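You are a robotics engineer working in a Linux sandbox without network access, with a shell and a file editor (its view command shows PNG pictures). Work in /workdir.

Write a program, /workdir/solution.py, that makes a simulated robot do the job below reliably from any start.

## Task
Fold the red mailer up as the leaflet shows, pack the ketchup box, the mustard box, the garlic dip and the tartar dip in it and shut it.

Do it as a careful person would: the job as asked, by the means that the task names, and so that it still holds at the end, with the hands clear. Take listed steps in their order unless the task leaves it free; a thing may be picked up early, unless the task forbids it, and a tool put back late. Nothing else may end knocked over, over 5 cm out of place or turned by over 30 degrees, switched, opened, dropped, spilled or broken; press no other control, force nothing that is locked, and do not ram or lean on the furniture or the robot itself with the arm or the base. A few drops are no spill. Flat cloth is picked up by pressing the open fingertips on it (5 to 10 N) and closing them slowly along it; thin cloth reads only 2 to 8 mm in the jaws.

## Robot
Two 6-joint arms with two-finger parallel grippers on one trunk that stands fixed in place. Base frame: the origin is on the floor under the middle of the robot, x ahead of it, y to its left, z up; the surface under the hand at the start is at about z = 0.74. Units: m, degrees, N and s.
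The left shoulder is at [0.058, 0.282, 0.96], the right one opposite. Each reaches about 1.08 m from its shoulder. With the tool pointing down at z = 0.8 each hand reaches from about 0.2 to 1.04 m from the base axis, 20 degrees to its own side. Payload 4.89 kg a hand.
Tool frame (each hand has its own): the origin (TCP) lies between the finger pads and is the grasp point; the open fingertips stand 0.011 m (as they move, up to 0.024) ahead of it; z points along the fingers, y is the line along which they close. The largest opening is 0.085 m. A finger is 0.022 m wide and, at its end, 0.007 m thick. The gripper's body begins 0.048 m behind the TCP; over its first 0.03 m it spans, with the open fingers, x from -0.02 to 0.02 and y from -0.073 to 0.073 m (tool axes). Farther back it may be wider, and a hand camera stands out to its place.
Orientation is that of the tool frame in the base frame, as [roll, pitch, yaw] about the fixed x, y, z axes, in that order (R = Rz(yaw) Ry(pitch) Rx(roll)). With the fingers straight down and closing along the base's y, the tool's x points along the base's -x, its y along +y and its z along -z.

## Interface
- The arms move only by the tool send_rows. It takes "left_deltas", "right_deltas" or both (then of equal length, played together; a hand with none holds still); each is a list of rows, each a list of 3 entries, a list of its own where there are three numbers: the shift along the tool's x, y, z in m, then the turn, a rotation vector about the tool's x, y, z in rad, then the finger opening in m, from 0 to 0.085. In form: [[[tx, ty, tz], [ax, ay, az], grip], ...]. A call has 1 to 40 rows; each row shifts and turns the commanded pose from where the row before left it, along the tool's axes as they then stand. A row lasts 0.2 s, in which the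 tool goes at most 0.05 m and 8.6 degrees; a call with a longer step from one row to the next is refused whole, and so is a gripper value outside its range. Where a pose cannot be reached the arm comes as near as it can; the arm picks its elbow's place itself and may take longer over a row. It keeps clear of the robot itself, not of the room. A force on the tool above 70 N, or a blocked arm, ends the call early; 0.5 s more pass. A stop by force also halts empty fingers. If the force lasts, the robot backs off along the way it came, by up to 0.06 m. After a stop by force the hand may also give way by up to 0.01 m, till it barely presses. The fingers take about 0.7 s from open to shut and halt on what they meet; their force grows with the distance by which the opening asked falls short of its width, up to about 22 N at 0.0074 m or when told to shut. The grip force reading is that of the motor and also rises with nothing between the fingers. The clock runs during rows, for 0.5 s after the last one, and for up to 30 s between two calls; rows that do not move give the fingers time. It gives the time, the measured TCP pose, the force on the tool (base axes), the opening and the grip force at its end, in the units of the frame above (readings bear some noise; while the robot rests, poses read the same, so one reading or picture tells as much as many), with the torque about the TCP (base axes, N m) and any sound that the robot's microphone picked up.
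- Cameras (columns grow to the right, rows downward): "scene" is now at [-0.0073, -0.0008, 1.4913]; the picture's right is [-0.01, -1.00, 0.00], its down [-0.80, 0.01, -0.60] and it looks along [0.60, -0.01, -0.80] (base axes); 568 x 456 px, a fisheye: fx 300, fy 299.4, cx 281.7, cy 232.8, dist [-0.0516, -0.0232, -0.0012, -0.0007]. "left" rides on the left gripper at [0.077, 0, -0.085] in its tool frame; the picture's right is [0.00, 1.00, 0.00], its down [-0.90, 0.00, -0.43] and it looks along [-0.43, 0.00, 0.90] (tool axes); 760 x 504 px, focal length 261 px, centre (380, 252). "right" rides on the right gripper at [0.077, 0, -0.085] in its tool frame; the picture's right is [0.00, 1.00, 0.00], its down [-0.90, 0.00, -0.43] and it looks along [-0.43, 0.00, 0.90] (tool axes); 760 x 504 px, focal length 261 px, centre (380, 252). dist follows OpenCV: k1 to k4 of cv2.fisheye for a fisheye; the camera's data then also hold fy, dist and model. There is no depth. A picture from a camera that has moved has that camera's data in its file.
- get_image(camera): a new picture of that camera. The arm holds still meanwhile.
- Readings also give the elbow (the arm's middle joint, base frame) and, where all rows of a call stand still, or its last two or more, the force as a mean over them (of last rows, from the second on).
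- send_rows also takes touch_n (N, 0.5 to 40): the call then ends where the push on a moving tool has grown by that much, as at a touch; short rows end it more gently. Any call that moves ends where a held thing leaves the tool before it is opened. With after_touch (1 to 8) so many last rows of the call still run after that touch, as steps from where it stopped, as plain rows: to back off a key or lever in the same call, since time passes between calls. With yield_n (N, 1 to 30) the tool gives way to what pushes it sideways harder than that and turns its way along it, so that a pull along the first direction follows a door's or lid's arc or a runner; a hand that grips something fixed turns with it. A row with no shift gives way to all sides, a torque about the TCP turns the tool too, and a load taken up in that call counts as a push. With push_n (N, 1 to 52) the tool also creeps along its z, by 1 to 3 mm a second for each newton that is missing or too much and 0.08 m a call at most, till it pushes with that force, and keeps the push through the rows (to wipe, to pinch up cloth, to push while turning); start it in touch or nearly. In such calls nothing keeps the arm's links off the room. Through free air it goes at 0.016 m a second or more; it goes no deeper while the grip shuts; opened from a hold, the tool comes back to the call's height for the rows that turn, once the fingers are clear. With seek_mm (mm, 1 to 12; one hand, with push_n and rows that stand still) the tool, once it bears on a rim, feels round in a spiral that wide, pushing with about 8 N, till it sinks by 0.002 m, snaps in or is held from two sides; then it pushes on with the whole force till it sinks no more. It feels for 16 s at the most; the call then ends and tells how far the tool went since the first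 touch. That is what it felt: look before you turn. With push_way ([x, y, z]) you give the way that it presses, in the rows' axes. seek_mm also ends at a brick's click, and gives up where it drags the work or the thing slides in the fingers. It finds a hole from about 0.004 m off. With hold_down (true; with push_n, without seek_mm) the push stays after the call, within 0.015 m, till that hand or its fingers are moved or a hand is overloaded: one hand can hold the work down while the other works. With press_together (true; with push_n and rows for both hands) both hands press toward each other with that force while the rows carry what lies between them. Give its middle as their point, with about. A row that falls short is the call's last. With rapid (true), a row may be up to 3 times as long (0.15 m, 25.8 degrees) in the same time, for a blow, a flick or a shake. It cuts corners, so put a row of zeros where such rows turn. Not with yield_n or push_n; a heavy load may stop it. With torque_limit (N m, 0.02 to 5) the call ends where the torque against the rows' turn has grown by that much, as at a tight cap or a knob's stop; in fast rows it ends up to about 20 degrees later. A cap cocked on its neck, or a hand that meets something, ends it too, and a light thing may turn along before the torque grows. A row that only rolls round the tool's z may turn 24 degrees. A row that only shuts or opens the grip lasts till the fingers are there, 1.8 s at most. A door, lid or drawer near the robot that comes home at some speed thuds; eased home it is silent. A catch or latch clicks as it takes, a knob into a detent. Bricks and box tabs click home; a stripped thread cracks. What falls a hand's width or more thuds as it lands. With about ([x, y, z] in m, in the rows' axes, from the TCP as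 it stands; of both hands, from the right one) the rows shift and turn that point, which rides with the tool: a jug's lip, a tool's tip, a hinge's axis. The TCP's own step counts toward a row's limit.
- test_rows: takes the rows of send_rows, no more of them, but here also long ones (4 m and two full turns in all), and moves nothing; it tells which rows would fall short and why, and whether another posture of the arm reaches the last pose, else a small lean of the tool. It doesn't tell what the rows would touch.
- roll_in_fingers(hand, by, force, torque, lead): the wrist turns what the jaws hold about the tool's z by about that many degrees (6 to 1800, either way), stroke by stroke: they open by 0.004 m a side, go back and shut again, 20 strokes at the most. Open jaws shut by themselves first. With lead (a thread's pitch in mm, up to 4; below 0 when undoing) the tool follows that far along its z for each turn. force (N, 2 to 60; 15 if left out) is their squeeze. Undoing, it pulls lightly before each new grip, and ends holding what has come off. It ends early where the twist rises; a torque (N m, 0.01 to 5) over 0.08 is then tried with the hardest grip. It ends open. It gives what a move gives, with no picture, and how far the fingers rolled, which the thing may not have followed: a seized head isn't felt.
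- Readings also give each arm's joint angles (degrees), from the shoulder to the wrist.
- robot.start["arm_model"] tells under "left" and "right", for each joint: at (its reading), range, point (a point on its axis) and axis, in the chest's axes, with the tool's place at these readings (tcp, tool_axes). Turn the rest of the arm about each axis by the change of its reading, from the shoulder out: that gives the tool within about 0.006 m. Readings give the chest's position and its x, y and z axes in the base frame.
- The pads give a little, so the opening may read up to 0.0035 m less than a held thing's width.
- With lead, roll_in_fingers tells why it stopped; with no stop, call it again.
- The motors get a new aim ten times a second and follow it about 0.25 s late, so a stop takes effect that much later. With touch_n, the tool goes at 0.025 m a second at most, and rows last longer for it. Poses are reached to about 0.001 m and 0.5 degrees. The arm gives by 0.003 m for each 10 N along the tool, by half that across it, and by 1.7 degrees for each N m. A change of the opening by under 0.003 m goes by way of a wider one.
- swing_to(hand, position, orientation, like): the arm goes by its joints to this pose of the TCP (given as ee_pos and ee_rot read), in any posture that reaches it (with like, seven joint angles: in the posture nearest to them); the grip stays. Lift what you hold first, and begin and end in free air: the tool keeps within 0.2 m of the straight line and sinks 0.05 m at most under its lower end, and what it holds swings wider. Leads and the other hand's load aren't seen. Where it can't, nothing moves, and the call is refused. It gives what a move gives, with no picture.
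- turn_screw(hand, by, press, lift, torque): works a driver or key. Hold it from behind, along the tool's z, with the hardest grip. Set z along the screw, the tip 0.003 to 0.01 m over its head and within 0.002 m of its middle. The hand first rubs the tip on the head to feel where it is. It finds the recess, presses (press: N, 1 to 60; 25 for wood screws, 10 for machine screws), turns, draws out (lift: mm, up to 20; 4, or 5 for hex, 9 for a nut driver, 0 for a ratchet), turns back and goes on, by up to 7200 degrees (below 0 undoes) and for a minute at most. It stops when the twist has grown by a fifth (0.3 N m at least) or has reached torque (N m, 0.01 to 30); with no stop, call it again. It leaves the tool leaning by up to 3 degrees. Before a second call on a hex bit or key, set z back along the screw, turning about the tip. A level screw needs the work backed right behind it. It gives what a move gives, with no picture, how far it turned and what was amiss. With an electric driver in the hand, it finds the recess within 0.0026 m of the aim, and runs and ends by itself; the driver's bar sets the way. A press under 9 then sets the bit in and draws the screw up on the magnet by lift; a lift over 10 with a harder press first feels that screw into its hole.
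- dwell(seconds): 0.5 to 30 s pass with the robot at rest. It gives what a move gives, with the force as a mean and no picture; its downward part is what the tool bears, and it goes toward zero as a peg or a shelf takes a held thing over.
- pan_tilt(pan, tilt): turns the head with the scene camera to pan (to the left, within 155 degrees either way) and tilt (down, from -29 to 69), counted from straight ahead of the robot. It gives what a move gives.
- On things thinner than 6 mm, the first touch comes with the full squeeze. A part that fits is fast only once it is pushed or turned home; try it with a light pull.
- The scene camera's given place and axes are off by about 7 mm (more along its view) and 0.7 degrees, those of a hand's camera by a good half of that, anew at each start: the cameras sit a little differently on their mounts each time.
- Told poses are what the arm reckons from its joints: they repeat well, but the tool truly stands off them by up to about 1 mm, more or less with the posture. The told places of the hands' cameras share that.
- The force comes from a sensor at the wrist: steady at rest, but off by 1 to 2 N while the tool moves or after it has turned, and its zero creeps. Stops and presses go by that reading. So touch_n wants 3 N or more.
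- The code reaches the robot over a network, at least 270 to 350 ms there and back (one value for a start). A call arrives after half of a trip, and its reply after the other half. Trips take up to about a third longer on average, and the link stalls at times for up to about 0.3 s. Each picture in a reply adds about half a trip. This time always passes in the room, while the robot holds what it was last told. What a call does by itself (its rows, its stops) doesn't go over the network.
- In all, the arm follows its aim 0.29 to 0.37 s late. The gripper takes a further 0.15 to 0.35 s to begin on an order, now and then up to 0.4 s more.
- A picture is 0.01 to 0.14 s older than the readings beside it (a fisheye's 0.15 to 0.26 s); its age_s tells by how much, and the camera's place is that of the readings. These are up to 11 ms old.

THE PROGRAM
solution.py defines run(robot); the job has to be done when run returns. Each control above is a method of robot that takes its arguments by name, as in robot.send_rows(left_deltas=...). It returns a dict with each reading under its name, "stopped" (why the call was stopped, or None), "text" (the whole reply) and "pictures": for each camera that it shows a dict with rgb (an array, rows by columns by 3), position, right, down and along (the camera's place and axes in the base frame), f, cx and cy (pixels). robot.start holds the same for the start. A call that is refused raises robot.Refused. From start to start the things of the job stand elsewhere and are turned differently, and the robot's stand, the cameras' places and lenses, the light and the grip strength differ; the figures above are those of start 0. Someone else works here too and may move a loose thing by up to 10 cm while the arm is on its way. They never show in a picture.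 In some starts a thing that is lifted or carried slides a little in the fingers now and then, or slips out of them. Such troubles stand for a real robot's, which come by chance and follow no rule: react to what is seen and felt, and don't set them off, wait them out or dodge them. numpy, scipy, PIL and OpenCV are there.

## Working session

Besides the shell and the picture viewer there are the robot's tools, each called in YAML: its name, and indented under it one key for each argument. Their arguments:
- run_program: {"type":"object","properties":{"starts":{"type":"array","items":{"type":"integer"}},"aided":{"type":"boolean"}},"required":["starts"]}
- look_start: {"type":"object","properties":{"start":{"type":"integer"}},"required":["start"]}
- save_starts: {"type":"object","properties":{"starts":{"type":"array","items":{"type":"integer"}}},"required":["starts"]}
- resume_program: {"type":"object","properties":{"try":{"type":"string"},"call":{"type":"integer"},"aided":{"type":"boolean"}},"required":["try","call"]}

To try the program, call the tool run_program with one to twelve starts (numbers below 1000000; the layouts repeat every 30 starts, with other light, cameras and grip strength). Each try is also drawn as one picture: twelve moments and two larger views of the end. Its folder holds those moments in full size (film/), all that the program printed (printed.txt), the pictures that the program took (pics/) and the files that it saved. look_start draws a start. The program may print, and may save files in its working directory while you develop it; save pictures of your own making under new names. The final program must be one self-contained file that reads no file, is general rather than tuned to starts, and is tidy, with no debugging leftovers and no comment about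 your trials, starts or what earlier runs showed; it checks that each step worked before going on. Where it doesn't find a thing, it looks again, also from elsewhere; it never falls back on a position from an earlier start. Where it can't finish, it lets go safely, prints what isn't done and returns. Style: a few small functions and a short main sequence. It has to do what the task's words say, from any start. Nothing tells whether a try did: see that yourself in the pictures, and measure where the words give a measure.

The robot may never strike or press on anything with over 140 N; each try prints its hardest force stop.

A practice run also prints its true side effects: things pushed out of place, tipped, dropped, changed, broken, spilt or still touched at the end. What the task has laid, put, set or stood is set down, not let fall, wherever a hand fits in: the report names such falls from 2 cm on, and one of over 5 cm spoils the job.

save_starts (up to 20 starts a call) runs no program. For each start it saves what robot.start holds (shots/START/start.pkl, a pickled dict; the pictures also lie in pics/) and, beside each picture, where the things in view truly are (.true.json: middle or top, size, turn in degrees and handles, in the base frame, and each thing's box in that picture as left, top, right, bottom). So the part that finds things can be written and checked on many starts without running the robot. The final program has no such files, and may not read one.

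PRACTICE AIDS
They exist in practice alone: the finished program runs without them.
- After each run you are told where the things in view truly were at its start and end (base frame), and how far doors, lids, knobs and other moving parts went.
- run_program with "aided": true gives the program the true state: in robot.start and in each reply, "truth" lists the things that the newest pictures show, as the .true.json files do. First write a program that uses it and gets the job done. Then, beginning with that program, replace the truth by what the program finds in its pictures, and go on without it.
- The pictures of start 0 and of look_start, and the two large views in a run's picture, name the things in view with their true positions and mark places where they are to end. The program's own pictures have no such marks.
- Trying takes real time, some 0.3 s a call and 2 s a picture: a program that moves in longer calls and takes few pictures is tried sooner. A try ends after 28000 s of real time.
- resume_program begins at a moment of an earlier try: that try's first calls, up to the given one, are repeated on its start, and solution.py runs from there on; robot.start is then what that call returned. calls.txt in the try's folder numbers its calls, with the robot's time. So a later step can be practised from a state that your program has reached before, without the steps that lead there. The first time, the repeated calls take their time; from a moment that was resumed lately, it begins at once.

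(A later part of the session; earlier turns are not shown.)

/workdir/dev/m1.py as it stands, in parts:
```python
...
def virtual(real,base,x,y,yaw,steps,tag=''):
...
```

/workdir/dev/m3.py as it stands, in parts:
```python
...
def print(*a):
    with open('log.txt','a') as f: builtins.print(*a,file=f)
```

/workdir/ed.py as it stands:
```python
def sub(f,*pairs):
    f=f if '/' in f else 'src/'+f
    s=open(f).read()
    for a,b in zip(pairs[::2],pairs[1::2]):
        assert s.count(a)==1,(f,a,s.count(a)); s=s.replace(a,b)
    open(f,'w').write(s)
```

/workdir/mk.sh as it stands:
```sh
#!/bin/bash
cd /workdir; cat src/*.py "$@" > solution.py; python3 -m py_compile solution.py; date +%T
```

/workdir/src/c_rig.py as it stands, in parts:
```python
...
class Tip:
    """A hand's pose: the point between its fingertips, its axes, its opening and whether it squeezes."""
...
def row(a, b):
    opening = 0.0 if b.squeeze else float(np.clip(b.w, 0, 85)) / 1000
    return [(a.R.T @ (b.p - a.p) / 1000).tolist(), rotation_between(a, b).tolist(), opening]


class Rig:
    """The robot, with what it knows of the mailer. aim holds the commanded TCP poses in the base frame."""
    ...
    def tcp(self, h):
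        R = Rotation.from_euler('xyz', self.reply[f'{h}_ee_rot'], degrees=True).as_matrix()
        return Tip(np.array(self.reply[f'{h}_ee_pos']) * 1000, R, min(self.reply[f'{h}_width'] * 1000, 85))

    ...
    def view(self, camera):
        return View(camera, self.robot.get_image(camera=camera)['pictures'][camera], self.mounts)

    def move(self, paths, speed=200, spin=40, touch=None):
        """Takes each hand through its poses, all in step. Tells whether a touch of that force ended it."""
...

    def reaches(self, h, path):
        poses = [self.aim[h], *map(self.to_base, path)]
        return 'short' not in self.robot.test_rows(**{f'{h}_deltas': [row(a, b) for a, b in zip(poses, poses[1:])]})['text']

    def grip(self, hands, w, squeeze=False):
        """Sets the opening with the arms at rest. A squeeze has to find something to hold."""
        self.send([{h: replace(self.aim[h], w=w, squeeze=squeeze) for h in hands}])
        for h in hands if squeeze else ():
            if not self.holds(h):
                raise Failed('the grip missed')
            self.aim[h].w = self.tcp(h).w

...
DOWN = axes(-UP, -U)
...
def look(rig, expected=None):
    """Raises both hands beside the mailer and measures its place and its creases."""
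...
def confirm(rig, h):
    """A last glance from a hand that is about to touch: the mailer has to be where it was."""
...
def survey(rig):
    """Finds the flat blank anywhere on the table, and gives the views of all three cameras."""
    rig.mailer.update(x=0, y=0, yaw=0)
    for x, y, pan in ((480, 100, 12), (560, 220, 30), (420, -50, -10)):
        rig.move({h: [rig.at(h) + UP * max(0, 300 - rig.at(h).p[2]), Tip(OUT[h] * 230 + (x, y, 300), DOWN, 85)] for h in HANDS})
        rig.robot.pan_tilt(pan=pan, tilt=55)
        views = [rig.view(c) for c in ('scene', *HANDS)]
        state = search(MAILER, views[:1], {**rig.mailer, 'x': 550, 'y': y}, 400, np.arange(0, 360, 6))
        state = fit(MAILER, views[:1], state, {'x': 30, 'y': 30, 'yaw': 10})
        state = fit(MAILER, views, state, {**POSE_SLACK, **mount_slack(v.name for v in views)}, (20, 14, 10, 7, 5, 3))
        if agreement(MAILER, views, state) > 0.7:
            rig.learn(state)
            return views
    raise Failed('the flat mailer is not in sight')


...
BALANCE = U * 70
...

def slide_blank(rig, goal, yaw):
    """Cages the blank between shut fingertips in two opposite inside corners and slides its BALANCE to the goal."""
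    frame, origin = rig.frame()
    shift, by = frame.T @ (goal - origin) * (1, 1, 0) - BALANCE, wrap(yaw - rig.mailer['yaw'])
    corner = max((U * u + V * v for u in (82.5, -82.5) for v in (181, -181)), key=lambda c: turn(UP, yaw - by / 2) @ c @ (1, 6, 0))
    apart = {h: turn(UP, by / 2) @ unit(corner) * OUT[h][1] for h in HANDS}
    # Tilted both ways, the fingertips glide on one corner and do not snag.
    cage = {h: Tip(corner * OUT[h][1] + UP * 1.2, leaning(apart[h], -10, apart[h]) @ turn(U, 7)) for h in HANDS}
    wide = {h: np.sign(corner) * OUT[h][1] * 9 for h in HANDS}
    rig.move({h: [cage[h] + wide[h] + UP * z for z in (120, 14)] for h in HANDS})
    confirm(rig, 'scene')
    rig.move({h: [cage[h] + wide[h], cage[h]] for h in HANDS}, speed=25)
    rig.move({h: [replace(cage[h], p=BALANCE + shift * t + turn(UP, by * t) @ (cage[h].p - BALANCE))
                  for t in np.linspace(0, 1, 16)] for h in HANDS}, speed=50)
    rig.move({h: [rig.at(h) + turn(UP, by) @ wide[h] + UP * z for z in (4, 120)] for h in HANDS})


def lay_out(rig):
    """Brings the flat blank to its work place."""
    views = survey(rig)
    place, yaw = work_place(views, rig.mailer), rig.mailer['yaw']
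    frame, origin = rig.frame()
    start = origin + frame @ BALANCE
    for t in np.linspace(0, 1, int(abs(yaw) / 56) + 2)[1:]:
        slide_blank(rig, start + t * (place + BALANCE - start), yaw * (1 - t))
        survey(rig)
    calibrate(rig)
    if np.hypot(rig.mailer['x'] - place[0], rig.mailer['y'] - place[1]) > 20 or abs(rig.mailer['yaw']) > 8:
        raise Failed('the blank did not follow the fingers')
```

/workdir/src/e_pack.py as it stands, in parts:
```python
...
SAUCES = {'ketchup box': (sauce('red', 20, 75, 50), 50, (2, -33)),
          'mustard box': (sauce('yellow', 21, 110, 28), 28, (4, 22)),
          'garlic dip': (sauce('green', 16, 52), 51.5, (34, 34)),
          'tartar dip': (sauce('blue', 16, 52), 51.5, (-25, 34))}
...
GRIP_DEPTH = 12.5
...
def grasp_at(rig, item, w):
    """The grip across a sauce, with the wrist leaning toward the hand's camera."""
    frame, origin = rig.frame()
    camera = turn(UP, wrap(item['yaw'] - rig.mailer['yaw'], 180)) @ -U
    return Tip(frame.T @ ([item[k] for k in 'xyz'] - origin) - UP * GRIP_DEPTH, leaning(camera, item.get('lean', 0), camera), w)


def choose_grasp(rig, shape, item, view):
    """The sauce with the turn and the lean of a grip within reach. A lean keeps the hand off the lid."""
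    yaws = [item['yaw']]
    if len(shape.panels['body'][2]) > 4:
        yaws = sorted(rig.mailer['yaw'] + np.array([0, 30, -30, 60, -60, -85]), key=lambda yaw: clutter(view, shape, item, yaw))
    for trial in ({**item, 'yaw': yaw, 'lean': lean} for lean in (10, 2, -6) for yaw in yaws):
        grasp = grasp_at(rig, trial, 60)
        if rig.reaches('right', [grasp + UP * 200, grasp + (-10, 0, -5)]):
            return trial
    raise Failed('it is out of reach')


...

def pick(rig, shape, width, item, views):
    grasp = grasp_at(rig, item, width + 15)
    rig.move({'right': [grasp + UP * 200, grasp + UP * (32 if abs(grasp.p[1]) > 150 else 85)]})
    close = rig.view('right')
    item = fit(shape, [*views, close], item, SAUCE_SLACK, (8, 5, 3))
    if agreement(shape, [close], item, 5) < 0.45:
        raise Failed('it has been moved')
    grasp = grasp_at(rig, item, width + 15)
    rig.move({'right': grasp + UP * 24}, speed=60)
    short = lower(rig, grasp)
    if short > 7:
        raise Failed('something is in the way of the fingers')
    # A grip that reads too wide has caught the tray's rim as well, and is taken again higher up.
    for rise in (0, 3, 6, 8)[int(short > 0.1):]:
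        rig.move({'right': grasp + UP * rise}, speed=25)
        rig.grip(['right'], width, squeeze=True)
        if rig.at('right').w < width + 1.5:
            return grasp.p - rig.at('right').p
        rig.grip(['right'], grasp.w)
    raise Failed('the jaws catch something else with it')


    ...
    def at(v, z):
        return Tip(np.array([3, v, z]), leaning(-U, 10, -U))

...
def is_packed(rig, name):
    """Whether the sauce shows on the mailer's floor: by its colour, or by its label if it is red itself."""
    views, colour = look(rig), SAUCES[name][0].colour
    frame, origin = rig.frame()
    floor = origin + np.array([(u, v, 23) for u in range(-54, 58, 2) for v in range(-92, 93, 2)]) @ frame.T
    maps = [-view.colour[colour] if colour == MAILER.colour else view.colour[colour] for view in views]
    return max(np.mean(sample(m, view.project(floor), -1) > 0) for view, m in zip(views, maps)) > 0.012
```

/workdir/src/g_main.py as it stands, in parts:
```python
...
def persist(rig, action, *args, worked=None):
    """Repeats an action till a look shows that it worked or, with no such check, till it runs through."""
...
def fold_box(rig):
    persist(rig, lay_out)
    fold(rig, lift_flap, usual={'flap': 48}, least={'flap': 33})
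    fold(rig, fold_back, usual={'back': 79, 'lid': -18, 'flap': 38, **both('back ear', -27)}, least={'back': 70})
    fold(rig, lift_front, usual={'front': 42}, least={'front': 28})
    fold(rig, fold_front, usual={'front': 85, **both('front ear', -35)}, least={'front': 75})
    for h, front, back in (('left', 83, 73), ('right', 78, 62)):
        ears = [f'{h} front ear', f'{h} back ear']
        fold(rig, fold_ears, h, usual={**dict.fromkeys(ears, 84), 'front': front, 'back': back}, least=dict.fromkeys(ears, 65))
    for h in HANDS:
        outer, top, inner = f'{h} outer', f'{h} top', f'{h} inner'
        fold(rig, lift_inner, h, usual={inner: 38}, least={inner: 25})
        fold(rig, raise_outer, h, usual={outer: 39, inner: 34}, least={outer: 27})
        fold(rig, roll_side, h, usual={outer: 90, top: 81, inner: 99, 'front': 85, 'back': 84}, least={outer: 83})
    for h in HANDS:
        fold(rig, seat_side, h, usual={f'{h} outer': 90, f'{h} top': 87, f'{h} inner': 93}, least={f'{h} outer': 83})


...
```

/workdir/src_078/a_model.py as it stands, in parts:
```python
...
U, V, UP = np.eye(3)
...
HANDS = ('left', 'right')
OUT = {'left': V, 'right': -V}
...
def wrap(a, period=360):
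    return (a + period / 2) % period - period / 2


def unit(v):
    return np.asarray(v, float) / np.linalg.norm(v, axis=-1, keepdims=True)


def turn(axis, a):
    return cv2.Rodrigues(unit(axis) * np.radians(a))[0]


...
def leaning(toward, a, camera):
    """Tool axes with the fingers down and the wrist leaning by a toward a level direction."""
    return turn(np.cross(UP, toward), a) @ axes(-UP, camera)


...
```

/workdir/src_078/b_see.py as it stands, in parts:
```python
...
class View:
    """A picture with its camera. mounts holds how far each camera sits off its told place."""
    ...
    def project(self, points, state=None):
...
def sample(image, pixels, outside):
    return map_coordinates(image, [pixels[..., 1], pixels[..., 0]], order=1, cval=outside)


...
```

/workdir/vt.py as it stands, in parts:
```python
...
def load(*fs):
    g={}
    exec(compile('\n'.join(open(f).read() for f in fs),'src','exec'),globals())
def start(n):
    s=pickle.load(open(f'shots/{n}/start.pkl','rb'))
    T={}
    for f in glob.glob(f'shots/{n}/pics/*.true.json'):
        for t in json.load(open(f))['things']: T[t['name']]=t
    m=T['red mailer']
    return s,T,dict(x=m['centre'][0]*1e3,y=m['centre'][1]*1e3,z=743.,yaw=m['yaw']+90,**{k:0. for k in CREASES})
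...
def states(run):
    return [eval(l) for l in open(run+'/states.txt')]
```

View /workdir/pics/a.png

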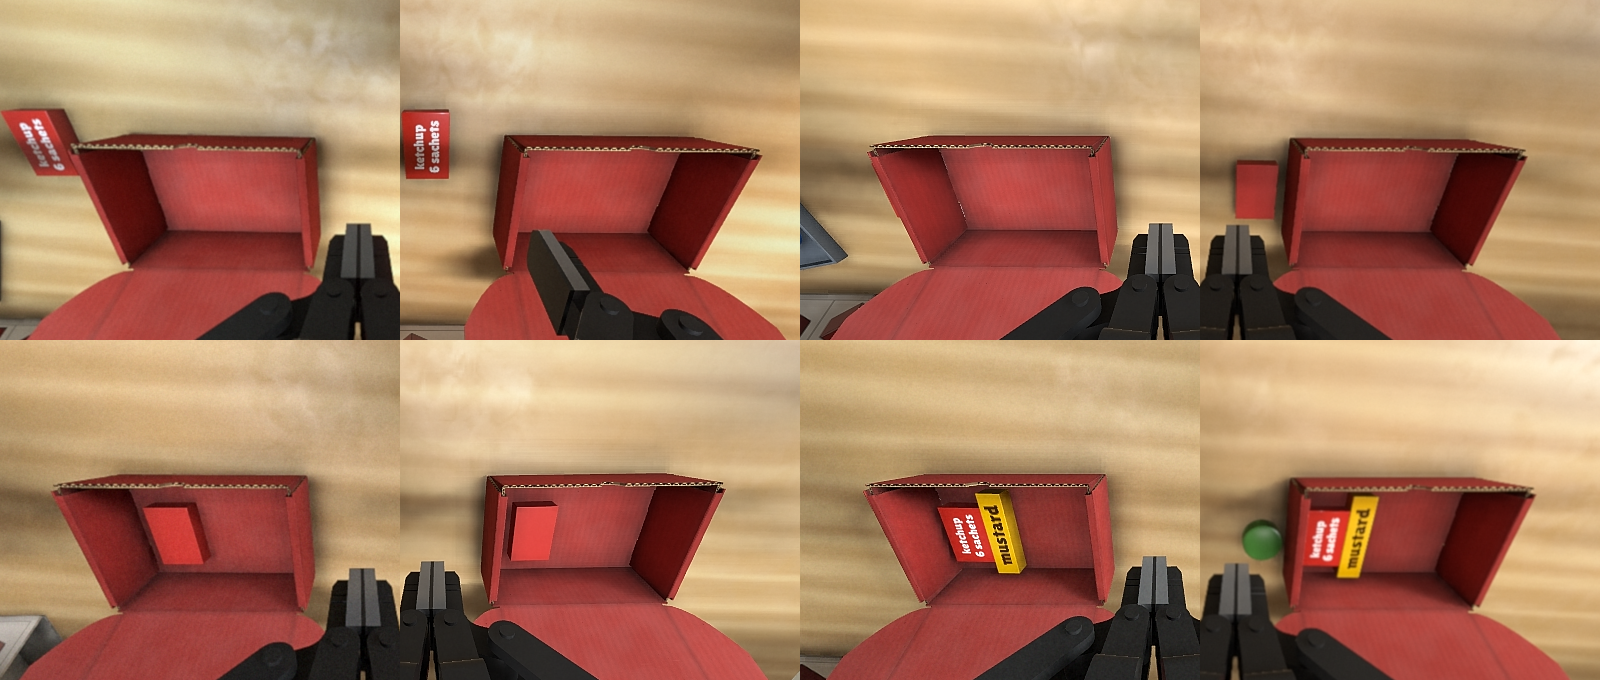

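```bash
cd /workdir
cat > dev/t5.py <<'E'
def run(robot):
    rig=Rig(robot); rig.mailer.update(x=0,y=0,yaw=0)
    rig.move({'right':Tip(np.array([480,-200,300.]),DOWN,0)}); rig.view('right')
    for name,depth in (('ketchup box',2),('mustard box',3),('garlic dip',3),('tartar dip',5)):
      for k,R in enumerate((None,1)):
        t=_T[name]; c=np.array(t['centre'])*1e3
        item=dict(x=c[0],y=c[1],z=t['foot_top_z'][1]*1e3,yaw=t['yaw'],lean=10)
        top=grasp_at(rig,item,0)+UP*(GRIP_DEPTH+2)
        mid=np.mean([_T[n]['centre'] for n in SAUCES],0)*1e3
        way=top.R[:,1]*np.sign((mid-c)@top.R[:,1])*(1-2*k)
        if k: top=replace(top,R=top.R@turn(U,10))
        rig.move({'right':[top+UP*100,top+UP*10]})
        rig.move({'right':top+UP*-depth},speed=25)
        rig.move({'right':top+UP*-depth+way*18},speed=25)
        rig.move({'right':top+UP*150+way*18}); rig.view('right')
        print(name,k,np.round(np.array(_T[name]['centre'])*1e3-c,1),np.round(way*18),_T[name]['yaw']-t['yaw'])
E
./mk.sh dev/dbg.py dev/t5.py
```

```text
06:13:57
```

run_program:
  starts: [4]
  aided: true

```text
start 4: the program crashed; ended at 49 s after 28 calls; force stops 0; side effects: none; picture: runs/081_start4/film.png
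truly, at the start (base frame, m): red mailer middle [0.42, 0.186, 0.741], turned -114.0 degrees; ketchup box middle [0.316, -0.241, 0.758], turned 121.0 degrees; red mailer inside top [0.424, 0.184, 0.743], turned -114.0 degrees; mustard box middle [0.394, -0.205, 0.758], turned 121.0 degrees; garlic dip middle [0.385, -0.357, 0.758], turned 31.0 degrees; tartar dip middle [0.456, -0.313, 0.758], turned 31.0 degrees; red mailer lid middle [0.604, 0.105, 0.741], turned to 0.0 degrees (shut 90.0, open 0.0); red mailer back wall middle [0.513, 0.145, 0.741], turned to -0.0 degrees (shut 90.0, open 0.0); red mailer tuck flap middle [0.692, 0.066, 0.741], turned to -0.0 degrees (shut 90.0, open 0.0); red mailer right lid wing middle [0.555, -0.008, 0.741], turned to 0.0 degrees (shut 90.0, open 0.0); red mailer left lid wing middle [0.654, 0.217, 0.741], turned to 0.0 degrees (shut 90.0, open 0.0); red mailer right back ear middle [0.457, 0.022, 0.741], turned to 0.0 degrees (shut 90.0, open 0.0); red mailer left back ear middle [0.566, 0.269, 0.741], turned to 0.0 degrees (shut 90.0, open 0.0); mailer leaflet middle [0.764, -0.241, 0.873], turned -91.0 degrees; red mailer right outer wall middle [0.363, 0.055, 0.741], turned to 0.0 degrees (shut 90.0, open 0.0); teal t-shirt middle [0.412, -0.619, 0.784], its own corners (two of the hem, then the upper outer ends) [[0.423, -0.688, 0.741], [0.419, -0.478, 0.749], [0.473, -0.565, 0.741], [0.462, -0.604, 0.741]], the middle of its top edge [0.484, -0.549, 0.741], 14% lying open
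truly, at the end (base frame, m): red mailer middle [0.42, 0.186, 0.741], turned -114.0 degrees; ketchup box middle [0.315, -0.24, 0.758], turned 122.0 degrees; red mailer inside top [0.424, 0.184, 0.743], turned -114.0 degrees; mustard box middle [0.393, -0.206, 0.758], turned 120.0 degrees; garlic dip middle [0.395, -0.293, 0.758], turned 32.0 degrees; tartar dip middle [0.456, -0.313, 0.758], turned 31.0 degrees; sampler tray middle [0.384, -0.275, 0.748], turned 31.0 degrees; red mailer lid middle [0.604, 0.105, 0.741], turned to 0.0 degrees (shut 90.0, open 0.0); red mailer back wall middle [0.513, 0.145, 0.741], turned to -0.0 degrees (shut 90.0, open 0.0); red mailer tuck flap middle [0.692, 0.066, 0.741], turned to -0.0 degrees (shut 90.0, open 0.0); red mailer right lid wing middle [0.555, -0.008, 0.741], turned to 0.0 degrees (shut 90.0, open 0.0); red mailer left lid wing middle [0.654, 0.217, 0.741], turned to 0.0 degrees (shut 90.0, open 0.0); red mailer right back ear middle [0.457, 0.022, 0.741], turned to 0.0 degrees (shut 90.0, open 0.0); teal t-shirt middle [0.412, -0.619, 0.784], its own corners (two of the hem, then the upper outer ends) [[0.423, -0.688, 0.741], [0.419, -0.478, 0.749], [0.473, -0.565, 0.741], [0.462, -0.604, 0.741]], the middle of its top edge [0.484, -0.549, 0.741], 14% lying open; red mailer left back ear middle [0.566, 0.269, 0.741], turned to 0.0 degrees (shut 90.0, open 0.0); red mailer right outer wall middle [0.363, 0.055, 0.741], turned to 0.0 degrees (shut 90.0, open 0.0)
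truly, parts that move: red mailer lid turns from 90 (shut) to 0 (open) degrees: 0 at the start, 0 to 0 on the way, 0 at the end; red mailer back wall turns from 90 (shut) to 0 (open) degrees: -0 at the start, -0 to -0 on the way, -0 at the end; red mailer tuck flap turns from 90 (shut) to 0 (open) degrees: -0 at the start, -0 to -0 on the way, -0 at the end; red mailer right lid wing turns from 90 (shut) to 0 (open) degrees: 0 at the start, 0 to 0 on the way, 0 at the end; red mailer left lid wing turns from 90 (shut) to 0 (open) degrees: 0 at the start, 0 to 0 on the way, 0 at the end; red mailer right back ear turns from 90 (shut) to 0 (open) degrees: 0 at the start, 0 to 0 on the way, 0 at the end; red mailer left back ear turns from 90 (shut) to 0 (open) degrees: 0 at the start, 0 to 0 on the way, 0 at the end; red mailer right outer wall turns from 90 (shut) to 0 (open) degrees: 0 at the start, 0 to 0 on the way, 0 at the end
ketchup box 0 [14.  9.  0.] [15.  9. -0.] 0.0
ketchup box 1 [-15.  -8.   0.] [-15.  -9.   0.] 1.0
mustard box 0 [-16.  -9.   0.] [-15.  -9.   0.] -2.0
mustard box 1 [15.  8.  0.] [16.  9. -0.] 1.0
garlic dip 0 [-10.  15.   0.] [-9. 15. -0.] 0.0
Traceback (most recent call last):
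  File "solution.py", line 1191, in run
    rig.move({'right':[top+UP*100,top+UP*10]})
    ~~~~~~~~^^^^^^^^^^^^^^^^^^^^^^^^^^^^^^^^^^
  File "solution.py", line 336, in move
    return self.send(poses, **({'touch_n': touch} if touch else {}))
           ~~~~~~~~~^^^^^^^^^^^^^^^^^^^^^^^^^^^^^^^^^^^^^^^^^^^^^^^^
  File "solution.py", line 1134, in _send2
    try: return _send(s,poses,**o)
                ~~~~~^^^^^^^^^^^^^
  File "solution.py", line 355, in send
    raise Failed(stop)
<run_path>.Failed: out of reach
```

```bash
cd /workdir && cut -c1-150 runs/081_start4/log.txt | sed -n '2,5p;10,12p;18,22p'; PYTHONPATH=. python3 - <<'E'
from ed import sub
sub('e_pack.py','''def pick(rig, shape, width, item, views):''','''def draw_clear(rig, grasp):
    """Feels which finger has landed on a neighbour, and draws the sauce away from that side by its top."""
    idle = np.array(rig.reply['right_ft_torque'])
    rig.move({'right': rig.at('right') + UP * -3}, speed=25)
    away = grasp.R[:, 1] * 15 * np.sign((rig.reply['right_ft_torque'] - idle) @ rig.aim['right'].R[:, 0])
    rig.move({'right': rig.at('right') + UP * 30}, speed=60)
    rig.grip(['right'], 0)
    top = replace(grasp, w=0) + UP * (GRIP_DEPTH - 2)
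    rig.move({'right': [top + UP * 12, top, top + away, top + away + UP * 12]}, speed=25)


def pick(rig, shape, width, item, views):''',
'''    if short > 7:
''','''    if short > 7:
        draw_clear(rig, grasp)
''','[0, 30, -30, 60, -60, -85]','[0, 30, -30, 60, -60, 85, -85]',
'''    views, colour = look(rig), SAUCES''','''    rig.grip(HANDS, 0)
    views, colour = look(rig), SAUCES''')
sub('c_rig.py','''[rig.at(h) + UP * max(0, 300 - rig.at(h).p[2]), Tip(OUT[h] * 230 + (x, y, 300), DOWN, 85)]''','''Tip(OUT[h] * 230 + (x, y, 300), DOWN, 85)''')
sub('g_main.py','''    persist(rig, lay_out)
''','''    rig.move({h: rig.at(h) + UP * max(0, 300 - rig.at(h).p[2]) for h in HANDS})
    persist(rig, lay_out)
''')
E
cat > z5.py <<'E'
import vt,glob,pickle,cv2,numpy as np
vt.load('src/a_model.py','src/b_see.py'); from vt import *
out={0:[],1:[]}
for d in sorted(glob.glob('runs/078_*')+glob.glob('runs/080_*')):
    S={s[0]:s for s in states(d)}; row=[]
    for f in sorted(glob.glob(d+'/look*.pkl')):
        n=int(f[-7:-4])
        if n not in S or S[n][1]['right outer']<80 or S[n][1]['lid']>10: continue
        p=pickle.load(open(f,'rb')); m=S[n][1]
        views=[View(k,{**c,'rgb':cv2.imdecode(c['rgb'],1)},p[1]) for k,c in p[0]]
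        floor=np.array([m['x'],m['y'],740])+np.array([(u,v,23) for u in range(-54,58,2) for v in range(-92,93,2)])@turn(UP,m['yaw']).T
        row.append(round(1000*max(np.mean(sample(-v.colour['red'],v.project(floor),-1)>0) for v in views)))
    print(d,row)
E
python3 z5.py
```

```text
#3 6s run |r[315,-241,41] w0 F[-1,0,2] 
#4 8s run |r[316,-241,30] w0 F[-2,0,8] 
#5 10s run |r[331,-231,30] w0 F[-4,-2,10] ket=[330,-232,758,121,0]
#6 12s run |r[331,-231,180] w0 F[-1,1,1] 
#13 23s run |r[394,-204,42] w0 F[-1,0,2] 
#14 24s run |r[394,-204,31] w0 F[-2,0,9] 
#15 26s run |r[380,-213,31] w0 F[2,3,9] mus=[379,-214,758,119,0]
#23 41s run |r[384,-355,42] w0 F[-1,0,-1] 
#24 42s run |r[385,-356,31] w0 F[-2,0,7] 
#25 44s run |r[376,-342,31] w0 F[-1,-2,5] gar=[376,-342,758,31,0]
#26 46s run |r[375,-341,181] w0 F[0,0,-1] 
#28 49s run |r[374,-341,46] w0 F[-1,0,0] !!right hand out of reach, : row 5 (row 5: the arm would meet the robot's body; short by 0.004 m and 0.0 degr
runs/078_start35 [1, 1, 1, 56, 257, 380, 495]
runs/078_start38 [12, 9, 1, 73, 262, 388, 511]
runs/078_start40 [2, 2, 0, 69, 259, 380, 498]
runs/078_start43 [2, 1, 0, 69, 251, 387, 505]
runs/078_start46 [2, 1, 1, 55, 250, 373, 492]
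runs/078_start50 [2, 1, 1, 2, 60, 254, 400, 518]
runs/078_start51 [3, 3, 0, 64, 251, 386, 509]
runs/078_start52 [2, 2, 0, 65, 247, 380, 502]
runs/078_start53 [5, 5, 1, 69, 254, 265, 387, 511]
runs/078_start54 [6, 4, 1, 57, 254, 382, 505]
runs/078_start55 [1, 1, 1, 50, 252, 383, 499]
runs/078_start56 [2, 1, 1, 9, 59, 244, 379, 380, 501]
runs/080_start58 []
runs/080_start60 [4, 3, 1, 0, 13, 211, 344, 464]
runs/080_start61 [1, 0, 1, 0, 2, 0]
runs/080_start62 [1, 2, 0, 1, 5, 4]
runs/080_start63 [3, 3, 0, 0, 57, 251, 398, 515]
runs/080_start64 [7, 6, 1, 7, 9, 10]
runs/080_start66 [7, 7, 1, 63, 224, 324, 441]
runs/080_start67 [2, 1, 0, 60, 246, 375, 377, 494]
runs/080_start69 [2, 1, 0, 63, 255, 264, 263, 263]
runs/080_start71 [4, 2, 0, 66, 257, 345, 457]
runs/080_start72 [1, 1, 1, 50, 253, 357, 477]
runs/080_start75 [11, 8, 1, 75, 72, 257, 386, 482]
```

```bash
cd /workdir && sed -i 's/> 0.012$/> 0.025/' src/e_pack.py && tail -2 src/e_pack.py && cat dev/m1.py; cat dev/m2.py dev/m3.py | head -60; python3 - <<'E'
import json,glob,pickle,os
for n in range(30):
    T={t['name']:t for f in glob.glob(f'shots/{n}/pics/*.true.json') for t in json.load(open(f))['things']}
    s=pickle.load(open(f'shots/{n}/start.pkl','rb'))
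    f=lambda k:(round(T[k]['centre'][0]*1e3),round(T[k]['centre'][1]*1e3),round(T[k].get('yaw',0))) if k in T else None
    m=f('red mailer'); p=json.load(open(f'/tmp/place_{n}.json'))['place'] if os.path.exists(f'/tmp/place_{n}.json') else None
    print(n,(m[0],m[1],(m[2]+270)%360-180),p,'ket',f('ketchup box'),'leaf',f('mailer leaflet'),[(k,f(k)[:2]) for k in T if not any(w in k for w in('mailer','box','dip','tray'))],[round(s[h+'_ee_pos'][2]*1e3)-740 for h in('left','right')])
E
```

```text
    maps = [-view.colour[colour] if colour == MAILER.colour else view.colour[colour] for view in views]
    return max(np.mean(sample(m, view.project(floor), -1) > 0) for view, m in zip(views, maps)) > 0.025


# ---- dev: maps reach with test_rows
import copy
class Virt:
    def __init__(s,robot): s.Refused=robot.Refused; s.start=robot.start
def virtual(real,base,x,y,yaw,steps,tag=''):
    G=globals(); trail=[]
    rig=Rig(Virt(real)); rig.aim=copy.deepcopy(base); rig.mailer.update(x=x,y=y,yaw=yaw)
    def send(poses,**k):
        for p in poses: rig.aim={**rig.aim,**p}; trail.append(rig.aim)
    rig.send=send; rig.tcp=lambda h:rig.aim[h]; rig.view=lambda c:None; rig.holds=lambda h:True
    G.update(read_mailer=lambda v,s,e:{**s,**e},confirm=lambda *a:None,agreement=lambda *a:1,lay_out=lambda rig:look(rig))
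    out=[]
    def check(name,first):
        if steps and name.split()[0] not in steps: return
        T=[first]+trail; keep=[0,len(T)-1]
        F=np.array([np.concatenate([np.r_[a[h].p,a[h].R[:,2]*250,a[h].R[:,0]*100] for h in HANDS]) for a in T])
        while len(keep)<39:
            best=(0,0)
            for a,b in zip(keep,keep[1:]):
                if b>a+1:
                    d=F[b]-F[a]; X=F[a:b]-F[a]; e=np.linalg.norm(X-np.clip(X@d/(d@d+1e-9),0,1)[:,None]*d,axis=1); best=max(best,(e.max(),a+int(e.argmax())))
            if best[0]<6: break
            keep=sorted(keep+[best[1]])
        P=[base]+[T[k] for k in keep]
        try: t=real.test_rows(**{f'{h}_deltas':[row(a[h],b[h]) for a,b in zip(P,P[1:])] for h in HANDS})['text']
        except real.Refused as e: t='REFUSED '+str(e)
        t=' '.join(l for l in t.split('\n') if not l.startswith(('time_s','left_','right_','chest','head')))
        if 'short' in t or 'REFUSED' in t:
            m=re.search(r'row (\d+)',t); where=''
            if m: where=' '.join(str(rig.to_mailer(P[int(m[1])][h]).p.round().astype(int).tolist()) for h in HANDS)
            out.append(f'   {name} ({len(P)-1}) {where} {t[:170]}')
    def persist(rig,action,*a,worked=None):
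        first=rig.aim; trail.clear(); action(rig,*a)
        if worked: worked()
        check(' '.join([action.__name__,*a]),first)
    G['persist']=persist
    if tag:
        def survey(rig):
            m=dict(rig.mailer); rig.mailer.update(x=0,y=0,yaw=0)
            rig.move({h: [rig.at(h) + UP * max(0, 300 - rig.at(h).p[2]), Tip(OUT[h] * 230 + (480, 100, 300), DOWN, 85)] for h in HANDS}); rig.mailer=m
        def slide(rig):
            slide_blank(rig,goal,to); a,b,_=goal-turn(UP,to)@BALANCE; rig.mailer.update(x=a,y=b,yaw=to); survey(rig)
        def cal(rig):
            for camera in (-V, V, -U): rig.move({h: [Tip(U * 30 + OUT[h] * 150 + UP * 200, R, 85) for R in (DOWN, axes(-UP, camera))] for h in HANDS})
        survey(rig); frame,origin=rig.frame(); start=origin+frame@BALANCE
        for t in np.linspace(0, 1, int(abs(yaw) / 56) + 2)[1:]:
            goal,to=start + t * (np.array([*tag[1],0]) + BALANCE - start), yaw * (1 - t); persist(rig,slide)
        persist(rig,cal)
        if out: print(x,y,yaw,tag); [print(o) for o in out]
        return
    fold_box(rig)
    def reach_pack(rig):
        for _,w,p,*_ in SAUCES.values():
            s=Tip(np.array([*p,11.]),leaning(-U,10,-U),w); rig.move({'right':[s+UP*110,s,s+UP*110]})
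        make_room(rig); look(rig)
    persist(rig,reach_pack); shut_box(rig)
    print(x,y,yaw,tag,'ok' if not out else ''); [print(o) for o in out]
def run(robot):
    rig=Rig(robot); rig.move({h:Tip(OUT[h]*170+(480,240,200),DOWN,0) for h in HANDS}); base={h:rig.tcp(h) for h in HANDS}
    for x,y in PLACES:
        for yaw in YAWS: virtual(robot,base,x,y,yaw,STEPS)
PLACES=[(450,150),(450,220),(450,260),(475,310),(490,330),(530,295),(570,260),(570,150)]; YAWS=(-8,8); STEPS=("seat_side","tuck_flap","press_lid","fold_wings")

LAY=[(0, {'start': [430, 236, 23], 'place': [450, 230]}), (1, {'start': [410, 346, -17], 'place': [470, 300]}), (2, {'start': [377, 188, 0], 'place': [460, 220]}), (3, {'start': [515, 64, 50], 'place': [490, 220]}), (4, {'start': [420, 186, -24], 'place': [460, 220]}), (5, {'start': [433, 349, -23], 'place': [450, 280]}), (6, {'start': [454, 169, 10], 'place': [490, 220]}), (7, {'start': [448, 232, 22], 'place': [460, 270]}), (8, {'start': [443, 229, 52], 'place': [460, 220]}), (9, {'start': [482, 186, 5], 'place': [490, 220]}), (10, {'start': [475, 339, 36], 'place': [470, 310]}), (11, {'start': [492, 245, 3], 'place': [490, 220]}), (12, {'start': [446, 243, 5], 'place': [460, 220]}), (13, {'start': [498, 199, 143], 'place': [460, 220]}), (14, {'start': [511, 235, -22], 'place': [540, 240]}), (15, {'start': [522, 153, -32], 'place': [540, 220]}), (16, {'start': [497, 180, 26], 'place': [550, 260]}), (17, {'start': [438, 235, -13], 'place': [460, 220]}), (18, {'start': [482, 153, -7], 'place': [490, 220]}), (19, {'start': [467, 240, -16], 'place': [470, 310]}), (20, {'start': [416, 222, 21], 'place': [460, 220]}), (21, {'start': [489, 267, 16], 'place': [480, 260]}), (22, {'start': [449, 268, 21], 'place': [460, 270]}), (23, {'start': [423, 254, 14],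 'place': [460, 220]}), (24, {'start': [528, 247, 16], 'place': [490, 240]}), (25, {'start': [376, 144, 15], 'place': [460, 220]}), (26, {'start': [356, 230, -5], 'place': [450, 250]}), (27, {'start': [408, 320, 10], 'place': [450, 240]}), (28, {'start': [570, 300, 118], 'place': [500, 280]}), (29, {'start': [636, 277, 33], 'place': [540, 290]})]
_run=run
PLACES=[(430,220),(430,280),(450,315),(465,335),(560,295)]; SHUTTING_X=595
def run(robot):
    _run(robot)
    rig=Rig(robot); rig.reply=robot.dwell(seconds=0.5); base={h:rig.tcp(h) for h in HANDS}
    for n,i in LAY: virtual(robot,base,*i['start'],(),(n,i['place']))

SHUTTING_X=0
PLACES=[(438,150),(438,220),(438,260),(460,300),(475,330),(530,295),(550,260)]; YAWS=(-10,0,10); STEPS=("tuck_flap","press_lid","fold_wings")
import builtins
def print(*a):
    with open('log.txt','a') as f: builtins.print(*a,file=f)
0 (433, 233, 24) [450, 230] ket (551, -333, -118) leaf None [] [235, 319]
1 (410, 349, -18) [470, 300] ket (442, -162, -165) leaf (775, -100, -88) [] [304, 282]
2 (381, 187, 0) [460, 220] ket (465, -179, 32) leaf (718, -280, -87) [('teal t-shirt', (411, -619))] [307, 253]
3 (518, 65, 50) [490, 220] ket (488, -286, 152) leaf None [('teal t-shirt', (512, -619))] [339, 342]
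4 (420, 186, -24) [460, 220] ket (316, -241, 121) leaf (764, -241, -91) [('teal t-shirt', (412, -619))] [235, 261]
5 (429, 349, -23) [450, 260] ket (447, -158, -54) leaf (680, -111, -95) [] [248, 251]
6 (456, 168, 10) [490, 220] ket (649, -211, -16) leaf (850, -156, -93) [] [339, 250]
7 (450, 233, 22) [460, 270] ket (452, -238, -80) leaf (721, -167, -91) [] [306, 277]
8 (441, 232, 53) [460, 220] ket (443, -248, -174) leaf (758, -199, -91) [] [314, 324]
9 (483, 184, 5) [490, 220] ket (513, -283, 139) leaf None [] [253, 331]
10 (472, 340, 36) [480, 320] ket (598, -182, -106) leaf (818, -23, -89) [] [333, 272]
11 (495, 245, 3) [490, 220] ket (562, -336, -94) leaf (787, -194, -99) [('teal t-shirt', (511, -569))] [330, 235]
12 (445, 242, 5) [460, 220] ket (404, -399, 179) leaf (734, -220, -84) [('teal t-shirt', (412, -619))] [292, 269]
13 (501, 198, 143) [460, 220] ket (344, -303, 170) leaf (727, -213, -104) [('teal t-shirt', (411, -569))] [299, 240]
14 (514, 229, -22) [540, 240] ket (689, -248, -68) leaf None [] [288, 323]
15 (524, 152, -32) [540, 220] ket (496, -338, -141) leaf None [] [247, 273]
16 (495, 179, 27) [550, 260] ket (544, -246, 0) leaf (822, -204, -77) [] [261, 308]
17 (440, 235, -14) [460, 220] ket (348, -180, 116) leaf (771, -254, -94) [] [288, 246]
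18 (482, 154, -6) [490, 220] ket (666, -324, -77) leaf None [] [308, 311]
19 (467, 237, -16) [480, 310] ket (462, -159, 166) leaf (818, -167, -87) [] [327, 283]
20 (417, 220, 22) [460, 220] ket (361, -281, -176) leaf (730, -310, -77) [] [289, 295]
21 (490, 264, 16) [480, 260] ket (354, -131, 110) leaf (747, -136, -92) [] [265, 294]
22 (452, 263, 21) [460, 270] ket (492, -201, -44) leaf (773, -121, -81) [] [302, 324]
23 (424, 255, 14) [460, 220] ket (332, -166, 145) leaf (742, -175, -87) [] [310, 278]
24 (526, 245, 16) [490, 240] ket (616, -253, -53) leaf None [('teal t-shirt', (511, -569))] [296, 283]
25 (375, 145, 15) [460, 220] ket (541, -276, 20) leaf (761, -250, -90) [] [244, 281]
26 (360, 229, -5) [450, 250] ket (397, -217, -169) leaf (744, -151, -84) [('teal t-shirt', (411, -519))] [321, 243]
27 (410, 321, 11) [450, 240] ket (331, -276, 180) leaf (753, -146, -73) [] [283, 242]
28 (570, 299, 117) [500, 280] ket (580, -271, -106) leaf None [] [277, 318]
29 (638, 273, 33) [540, 280] ket (486, -206, -177) leaf (869, -147, -95) [('teal t-shirt', (561, -519))] [329, 339]
```

```bash
cd /workdir && sed -i 's/\[rig.at(h) + UP \* max(0, 300 - rig.at(h).p\[2\]), Tip(OUT\[h\] \* 230 + (480, 100, 300), DOWN, 85)\]/Tip(OUT[h] * 230 + (480, 100, 300), DOWN, 85)/' dev/m1.py && cat > dev/m4.py <<'E'

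import builtins
def print(*a):
    with open('log.txt','a') as f: builtins.print(*a,file=f)
def run(robot):
    rig=Rig(robot); rig.move({h:Tip(OUT[h]*230+(480,100,300),DOWN,0) for h in HANDS}); base={h:rig.tcp(h) for h in HANDS}
    for b,place in (((445,240),(460,220)),((540,360),(500,280)),((560,150),(490,220)),((470,340),(470,300)),((660,300),(540,280))):
        for yaw in range(-170,171,20):
            x,y,_=np.array([*b,0])-turn(UP,yaw)@BALANCE
            virtual(robot,base,round(x),round(y),yaw,(),(b,place))
E
./mk.sh dev/m1.py dev/m4.py
```

```text
06:17:50
```

run_program:
  starts: [0]
  aided: true

```text
start 0: the program ran to its end; ended at 84 s after 281 calls; force stops 0; side effects: none; picture: runs/082_start0/film.png
truly, at the start (base frame, m): red mailer middle [0.433, 0.233, 0.741], turned -66.0 degrees; ketchup box middle [0.551, -0.333, 0.758], turned -118.0 degrees; red mailer inside top [0.436, 0.235, 0.743], turned -66.0 degrees; mustard box middle [0.481, -0.285, 0.758], turned -118.0 degrees; garlic dip middle [0.616, -0.214, 0.758], turned 152.0 degrees; tartar dip middle [0.541, -0.175, 0.758], turned 152.0 degrees; red mailer tuck flap middle [0.704, 0.351, 0.741], turned to -0.0 degrees (shut 90.0, open 0.0); red mailer lid middle [0.616, 0.313, 0.741], turned to 0.0 degrees (shut 90.0, open 0.0); red mailer right lid wing middle [0.666, 0.201, 0.741], turned to 0.0 degrees (shut 90.0, open 0.0); red mailer back wall middle [0.525, 0.273, 0.741], turned to -0.0 degrees (shut 90.0, open 0.0); red mailer right back ear middle [0.578, 0.149, 0.741], turned to 0.0 degrees (shut 90.0, open 0.0); red mailer left lid wing middle [0.568, 0.426, 0.741], turned to 0.0 degrees (shut 90.0, open 0.0); red mailer left back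 ear middle [0.47, 0.397, 0.741], turned to 0.0 degrees (shut 90.0, open 0.0); sampler tray middle [0.546, -0.257, 0.748], turned 152.0 degrees; red mailer right outer wall middle [0.49, 0.102, 0.741], turned to 0.0 degrees (shut 90.0, open 0.0); red mailer right wall top middle [0.505, 0.067, 0.741], turned to 0.0 degrees (shut 90.0, open 0.0)
truly, at the end (base frame, m): red mailer middle [0.433, 0.233, 0.741], turned -66.0 degrees; ketchup box middle [0.551, -0.333, 0.758], turned -118.0 degrees; red mailer inside top [0.436, 0.235, 0.743], turned -66.0 degrees; mustard box middle [0.481, -0.285, 0.758], turned -118.0 degrees; garlic dip middle [0.616, -0.214, 0.758], turned 152.0 degrees; tartar dip middle [0.541, -0.175, 0.758], turned 152.0 degrees; red mailer left back ear middle [0.47, 0.397, 0.741], turned to 0.0 degrees (shut 90.0, open 0.0); red mailer back wall middle [0.525, 0.273, 0.741], turned to -0.0 degrees (shut 90.0, open 0.0); red mailer left outer wall middle [0.375, 0.364, 0.741], turned to 0.0 degrees (shut 90.0, open 0.0); red mailer left lid wing middle [0.568, 0.426, 0.741], turned to 0.0 degrees (shut 90.0, open 0.0); sampler tray middle [0.546, -0.257, 0.748], turned 152.0 degrees; red mailer lid middle [0.616, 0.313, 0.741], turned to 0.0 degrees (shut 90.0, open 0.0); red mailer left wall top middle [0.36, 0.399, 0.741], turned to 0.0 degrees (shut 90.0, open 0.0); red mailer right inner wall middle [0.52, 0.033, 0.741], turned to 0.0 degrees (shut 90.0, open 0.0); red mailer left inner wall middle [0.346, 0.433, 0.741], turned to 0.0 degrees (shut 90.0, open 0.0); red mailer left front ear middle [0.287, 0.317, 0.741], turned to -0.0 degrees (shut 90.0, open 0.0)
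truly, parts that move: red mailer tuck flap turns from 90 (shut) to 0 (open) degrees: -0 at the start, -0 to -0 on the way, -0 at the end; red mailer lid turns from 90 (shut) to 0 (open) degrees: 0 at the start, 0 to 0 on the way, 0 at the end; red mailer right lid wing turns from 90 (shut) to 0 (open) degrees: 0 at the start, 0 to 0 on the way, 0 at the end; red mailer back wall turns from 90 (shut) to 0 (open) degrees: -0 at the start, -0 to -0 on the way, -0 at the end; red mailer right back ear turns from 90 (shut) to 0 (open) degrees: 0 at the start, 0 to 0 on the way, 0 at the end; red mailer left lid wing turns from 90 (shut) to 0 (open) degrees: 0 at the start, 0 to 0 on the way, 0 at the end; red mailer left back ear turns from 90 (shut) to 0 (open) degrees: 0 at the start, 0 to 0 on the way, 0 at the end; red mailer right outer wall turns from 90 (shut) to 0 (open) degrees: 0 at the start, 0 to 0 on the way, 0 at the end
```

```bash
cd /workdir && grep -c '^[0-9]' runs/082_start0/log.txt; sed 's/hand out of reach//; s/(1 is at the shoulder)//; s/the arm would meet//g' runs/082_start0/log.txt | cut -c1-150 | head -70
```

```text
15
609 372 -170 ((540, 360), (500, 280))
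   slide (16) [-137, -131, 1] [127, 167, 1] right hand would fall short: row 9, 10, 11, 12, 13 (row 9: joint 3 at its end ; short by 0.006 m and 0.0 d
601 395 -150 ((540, 360), (500, 280))
   slide (17) [-117, -155, 1] [109, 173, 1] right hand would fall short: row 10, 11, 12, 13, 14 (row 10: joint 3 at its end ; short by 0.004 m and 0.0
   slide (17) [85, 255, 121] [-89, -129, 121] left hand would fall short: row 5 (row 5:  the other arm; short by 0.004 m and 1.0 degrees; another post
585 414 -130 ((540, 360), (500, 280))
   slide (16) [-83, -181, 1] [83, 181, 1] right hand would fall short: row 10, 11, 12, 13 (row 10: joint 3 at its end ; short by 0.055 m and 0.0 degre
564 426 -110 ((540, 360), (500, 280))
   slide (17) [92, 252, 121] [-115, -116, 121] left hand would fall short: row 5, 6 (row 5:  the other arm; short by 0.012 m and 5.0 degrees; another 
539 352 -170 ((470, 340), (470, 300))
   slide (16) [-82, -181, 1] [82, 181, 1] right hand would fall short: row 10, 11, 12, 13 (row 10: joint 3 at its end ; short by 0.017 m and 0.0 degre
531 375 -150 ((470, 340), (470, 300))
   slide (17) [87, 237, 121] [-87, -148, 121] left hand would fall short: row 5, 6 (row 5:  the other arm; short by 0.01 m and 4.0 degrees; another po
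515 394 -130 ((470, 340), (470, 300))
   slide (16) [-83, -181, 1] [83, 181, 1] right hand would fall short: row 10, 11, 12 (row 10: joint 3 at its end ; short by 0.011 m and 0.0 degrees; 
470 410 -90 ((470, 340), (470, 300))
   slide (16) [51, 238, 121] [-88, -160, 121] left hand would fall short: row 5, 6 (row 5:  the other arm; short by 0.01 m and 4.0 degrees; another po
729 312 -170 ((660, 300), (540, 280))
   slide (16) [-82, -181, 1] [83, 181, 1] right hand would fall short: row 10, 12 (row 10: joint 3 at its end ; short by 0.01 m and 0.0 degrees; anoth
   slide (16) [-153, -78, 1] [164, 162, 1] right hand would fall short: row 8, 9, 10, 11, 12, 13 (row 8: joint 3 at its end ; short by 0.012 m and 0.0
721 335 -150 ((660, 300), (540, 280))
   slide (17) [-146, -99, 1] [149, 168, 1] right hand would fall short: row 9, 10, 11, 12, 13, 14 (row 9: joint 3 at its end ; short by 0.004 m and 0.
   slide (17) [117, 263, 121] [-56, -121, 121] left hand would fall short: row 5 (row 5:  the other arm; short by 0.035 m and 12.0 degrees; another po
705 354 -130 ((660, 300), (540, 280))
   slide (16) [-159, -61, 1] [172, 160, 1] right hand would fall short: row 8, 9, 10, 11, 12, 13 (row 8: joint 3 at its end ; short by 0.01 m and 0.0 
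684 366 -110 ((660, 300), (540, 280))
   slide (17) [139, 268, 121] [-67, -100, 121] left hand would fall short: row 5 (row 5:  the other arm; short by 0.066 m and 22.0 degrees; another po
660 230 90 ((660, 300), (540, 280))
   slide (16) [-24, 139, 121] [115, -259, 121] right hand would fall short: row 5, 6 (row 5: joint 3 at its end ; short by 0.021 m and 5.0 degrees; an
684 234 110 ((660, 300), (540, 280))
   slide (19) [92, -190, 121] [-91, 190, 121] right hand would fall short: row 14 (row 14:  the other arm; short by 0.022 m and 0.0 degrees; another p
721 265 150 ((660, 300), (540, 280))
   slide (17) [-46, 130, 121] [128, -254, 121] right hand would fall short: row 5, 6, 7 (row 5: joint 3 at its end ; short by 0.048 m and 13.0 degrees
```

```bash
cd /workdir && PYTHONPATH=. python3 - <<'E'
from ed import sub
s=open('src/c_rig.py').read()
a=s.index('def slide_blank'); b=s.index('def lay_out')
s=s[:a]+'''def caging(h, corner, shift, by):
    """A hand's way: down into its inside corner of the blank, along with the blank, and out again."""
    spot = corner * OUT[h][1]
    apart, wide = turn(UP, by / 2) @ unit(spot), np.sign(spot) * 9
    # Tilted both ways, the fingertips glide on one corner and do not snag.
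    cage = Tip(spot + UP * 1.2, leaning(apart, -10, apart) @ turn(U, 7))
    slide = [replace(cage, p=BALANCE + shift * t + turn(UP, by * t) @ (cage.p - BALANCE)) for t in np.linspace(0, 1, 16)]
    return [cage + wide + UP * z for z in (120, 14, 0)] + slide + [slide[-1] + turn(UP, by) @ wide + UP * z for z in (4, 120)]


def slide_blank(rig, goal, yaw):
    """Cages the blank between shut fingertips in two opposite inside corners and slides its BALANCE to the goal."""
    frame, origin = rig.frame()
    shift, by = frame.T @ (goal - origin) * (1, 1, 0) - BALANCE, wrap(yaw - rig.mailer['yaw'])
    corners = sorted((U * u + V * v for u in (82.5, -82.5) for v in (181, -181)), key=lambda c: turn(UP, yaw - by / 2) @ c @ (-1, -6, 0))
    options = [{h: caging(h, corner, shift, by) for h in HANDS} for corner in corners[:2]]
    ways = next(filter(rig.reaches, options), options[0])
    rig.move({h: ways[h][:2] for h in HANDS})
    confirm(rig, 'scene')
    rig.move({h: ways[h][2:4] for h in HANDS}, speed=25)
    rig.move({h: ways[h][3:-2] for h in HANDS}, speed=50)
    rig.move({h: ways[h][-2:] for h in HANDS})


'''+s[b:]
open('src/c_rig.py','w').write(s)
sub('c_rig.py','''    def reaches(self, h, path):
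        poses = [self.aim[h], *map(self.to_base, path)]
        return 'short' not in self.robot.test_rows(**{f'{h}_deltas': [row(a, b) for a, b in zip(poses, poses[1:])]})['text']
''','''    def reaches(self, paths):
        poses = {h: [self.aim[h], *map(self.to_base, path)] for h, path in paths.items()}
        return 'short' not in self.robot.test_rows(**{f'{h}_deltas': list(map(row, p, p[1:])) for h, p in poses.items()})['text']
''')
sub('e_pack.py',"rig.reaches('right', [grasp + UP * 200, grasp + (-10, 0, -5)])","rig.reaches({'right': [grasp + UP * 200, grasp + (-10, 0, -5)]})")
E
sed -i 's/s.start=robot.start$/s.start=robot.start; s.test_rows=robot.test_rows/' dev/m1.py; ./mk.sh dev/m1.py dev/m4.py
```

```text
06:23:42
```

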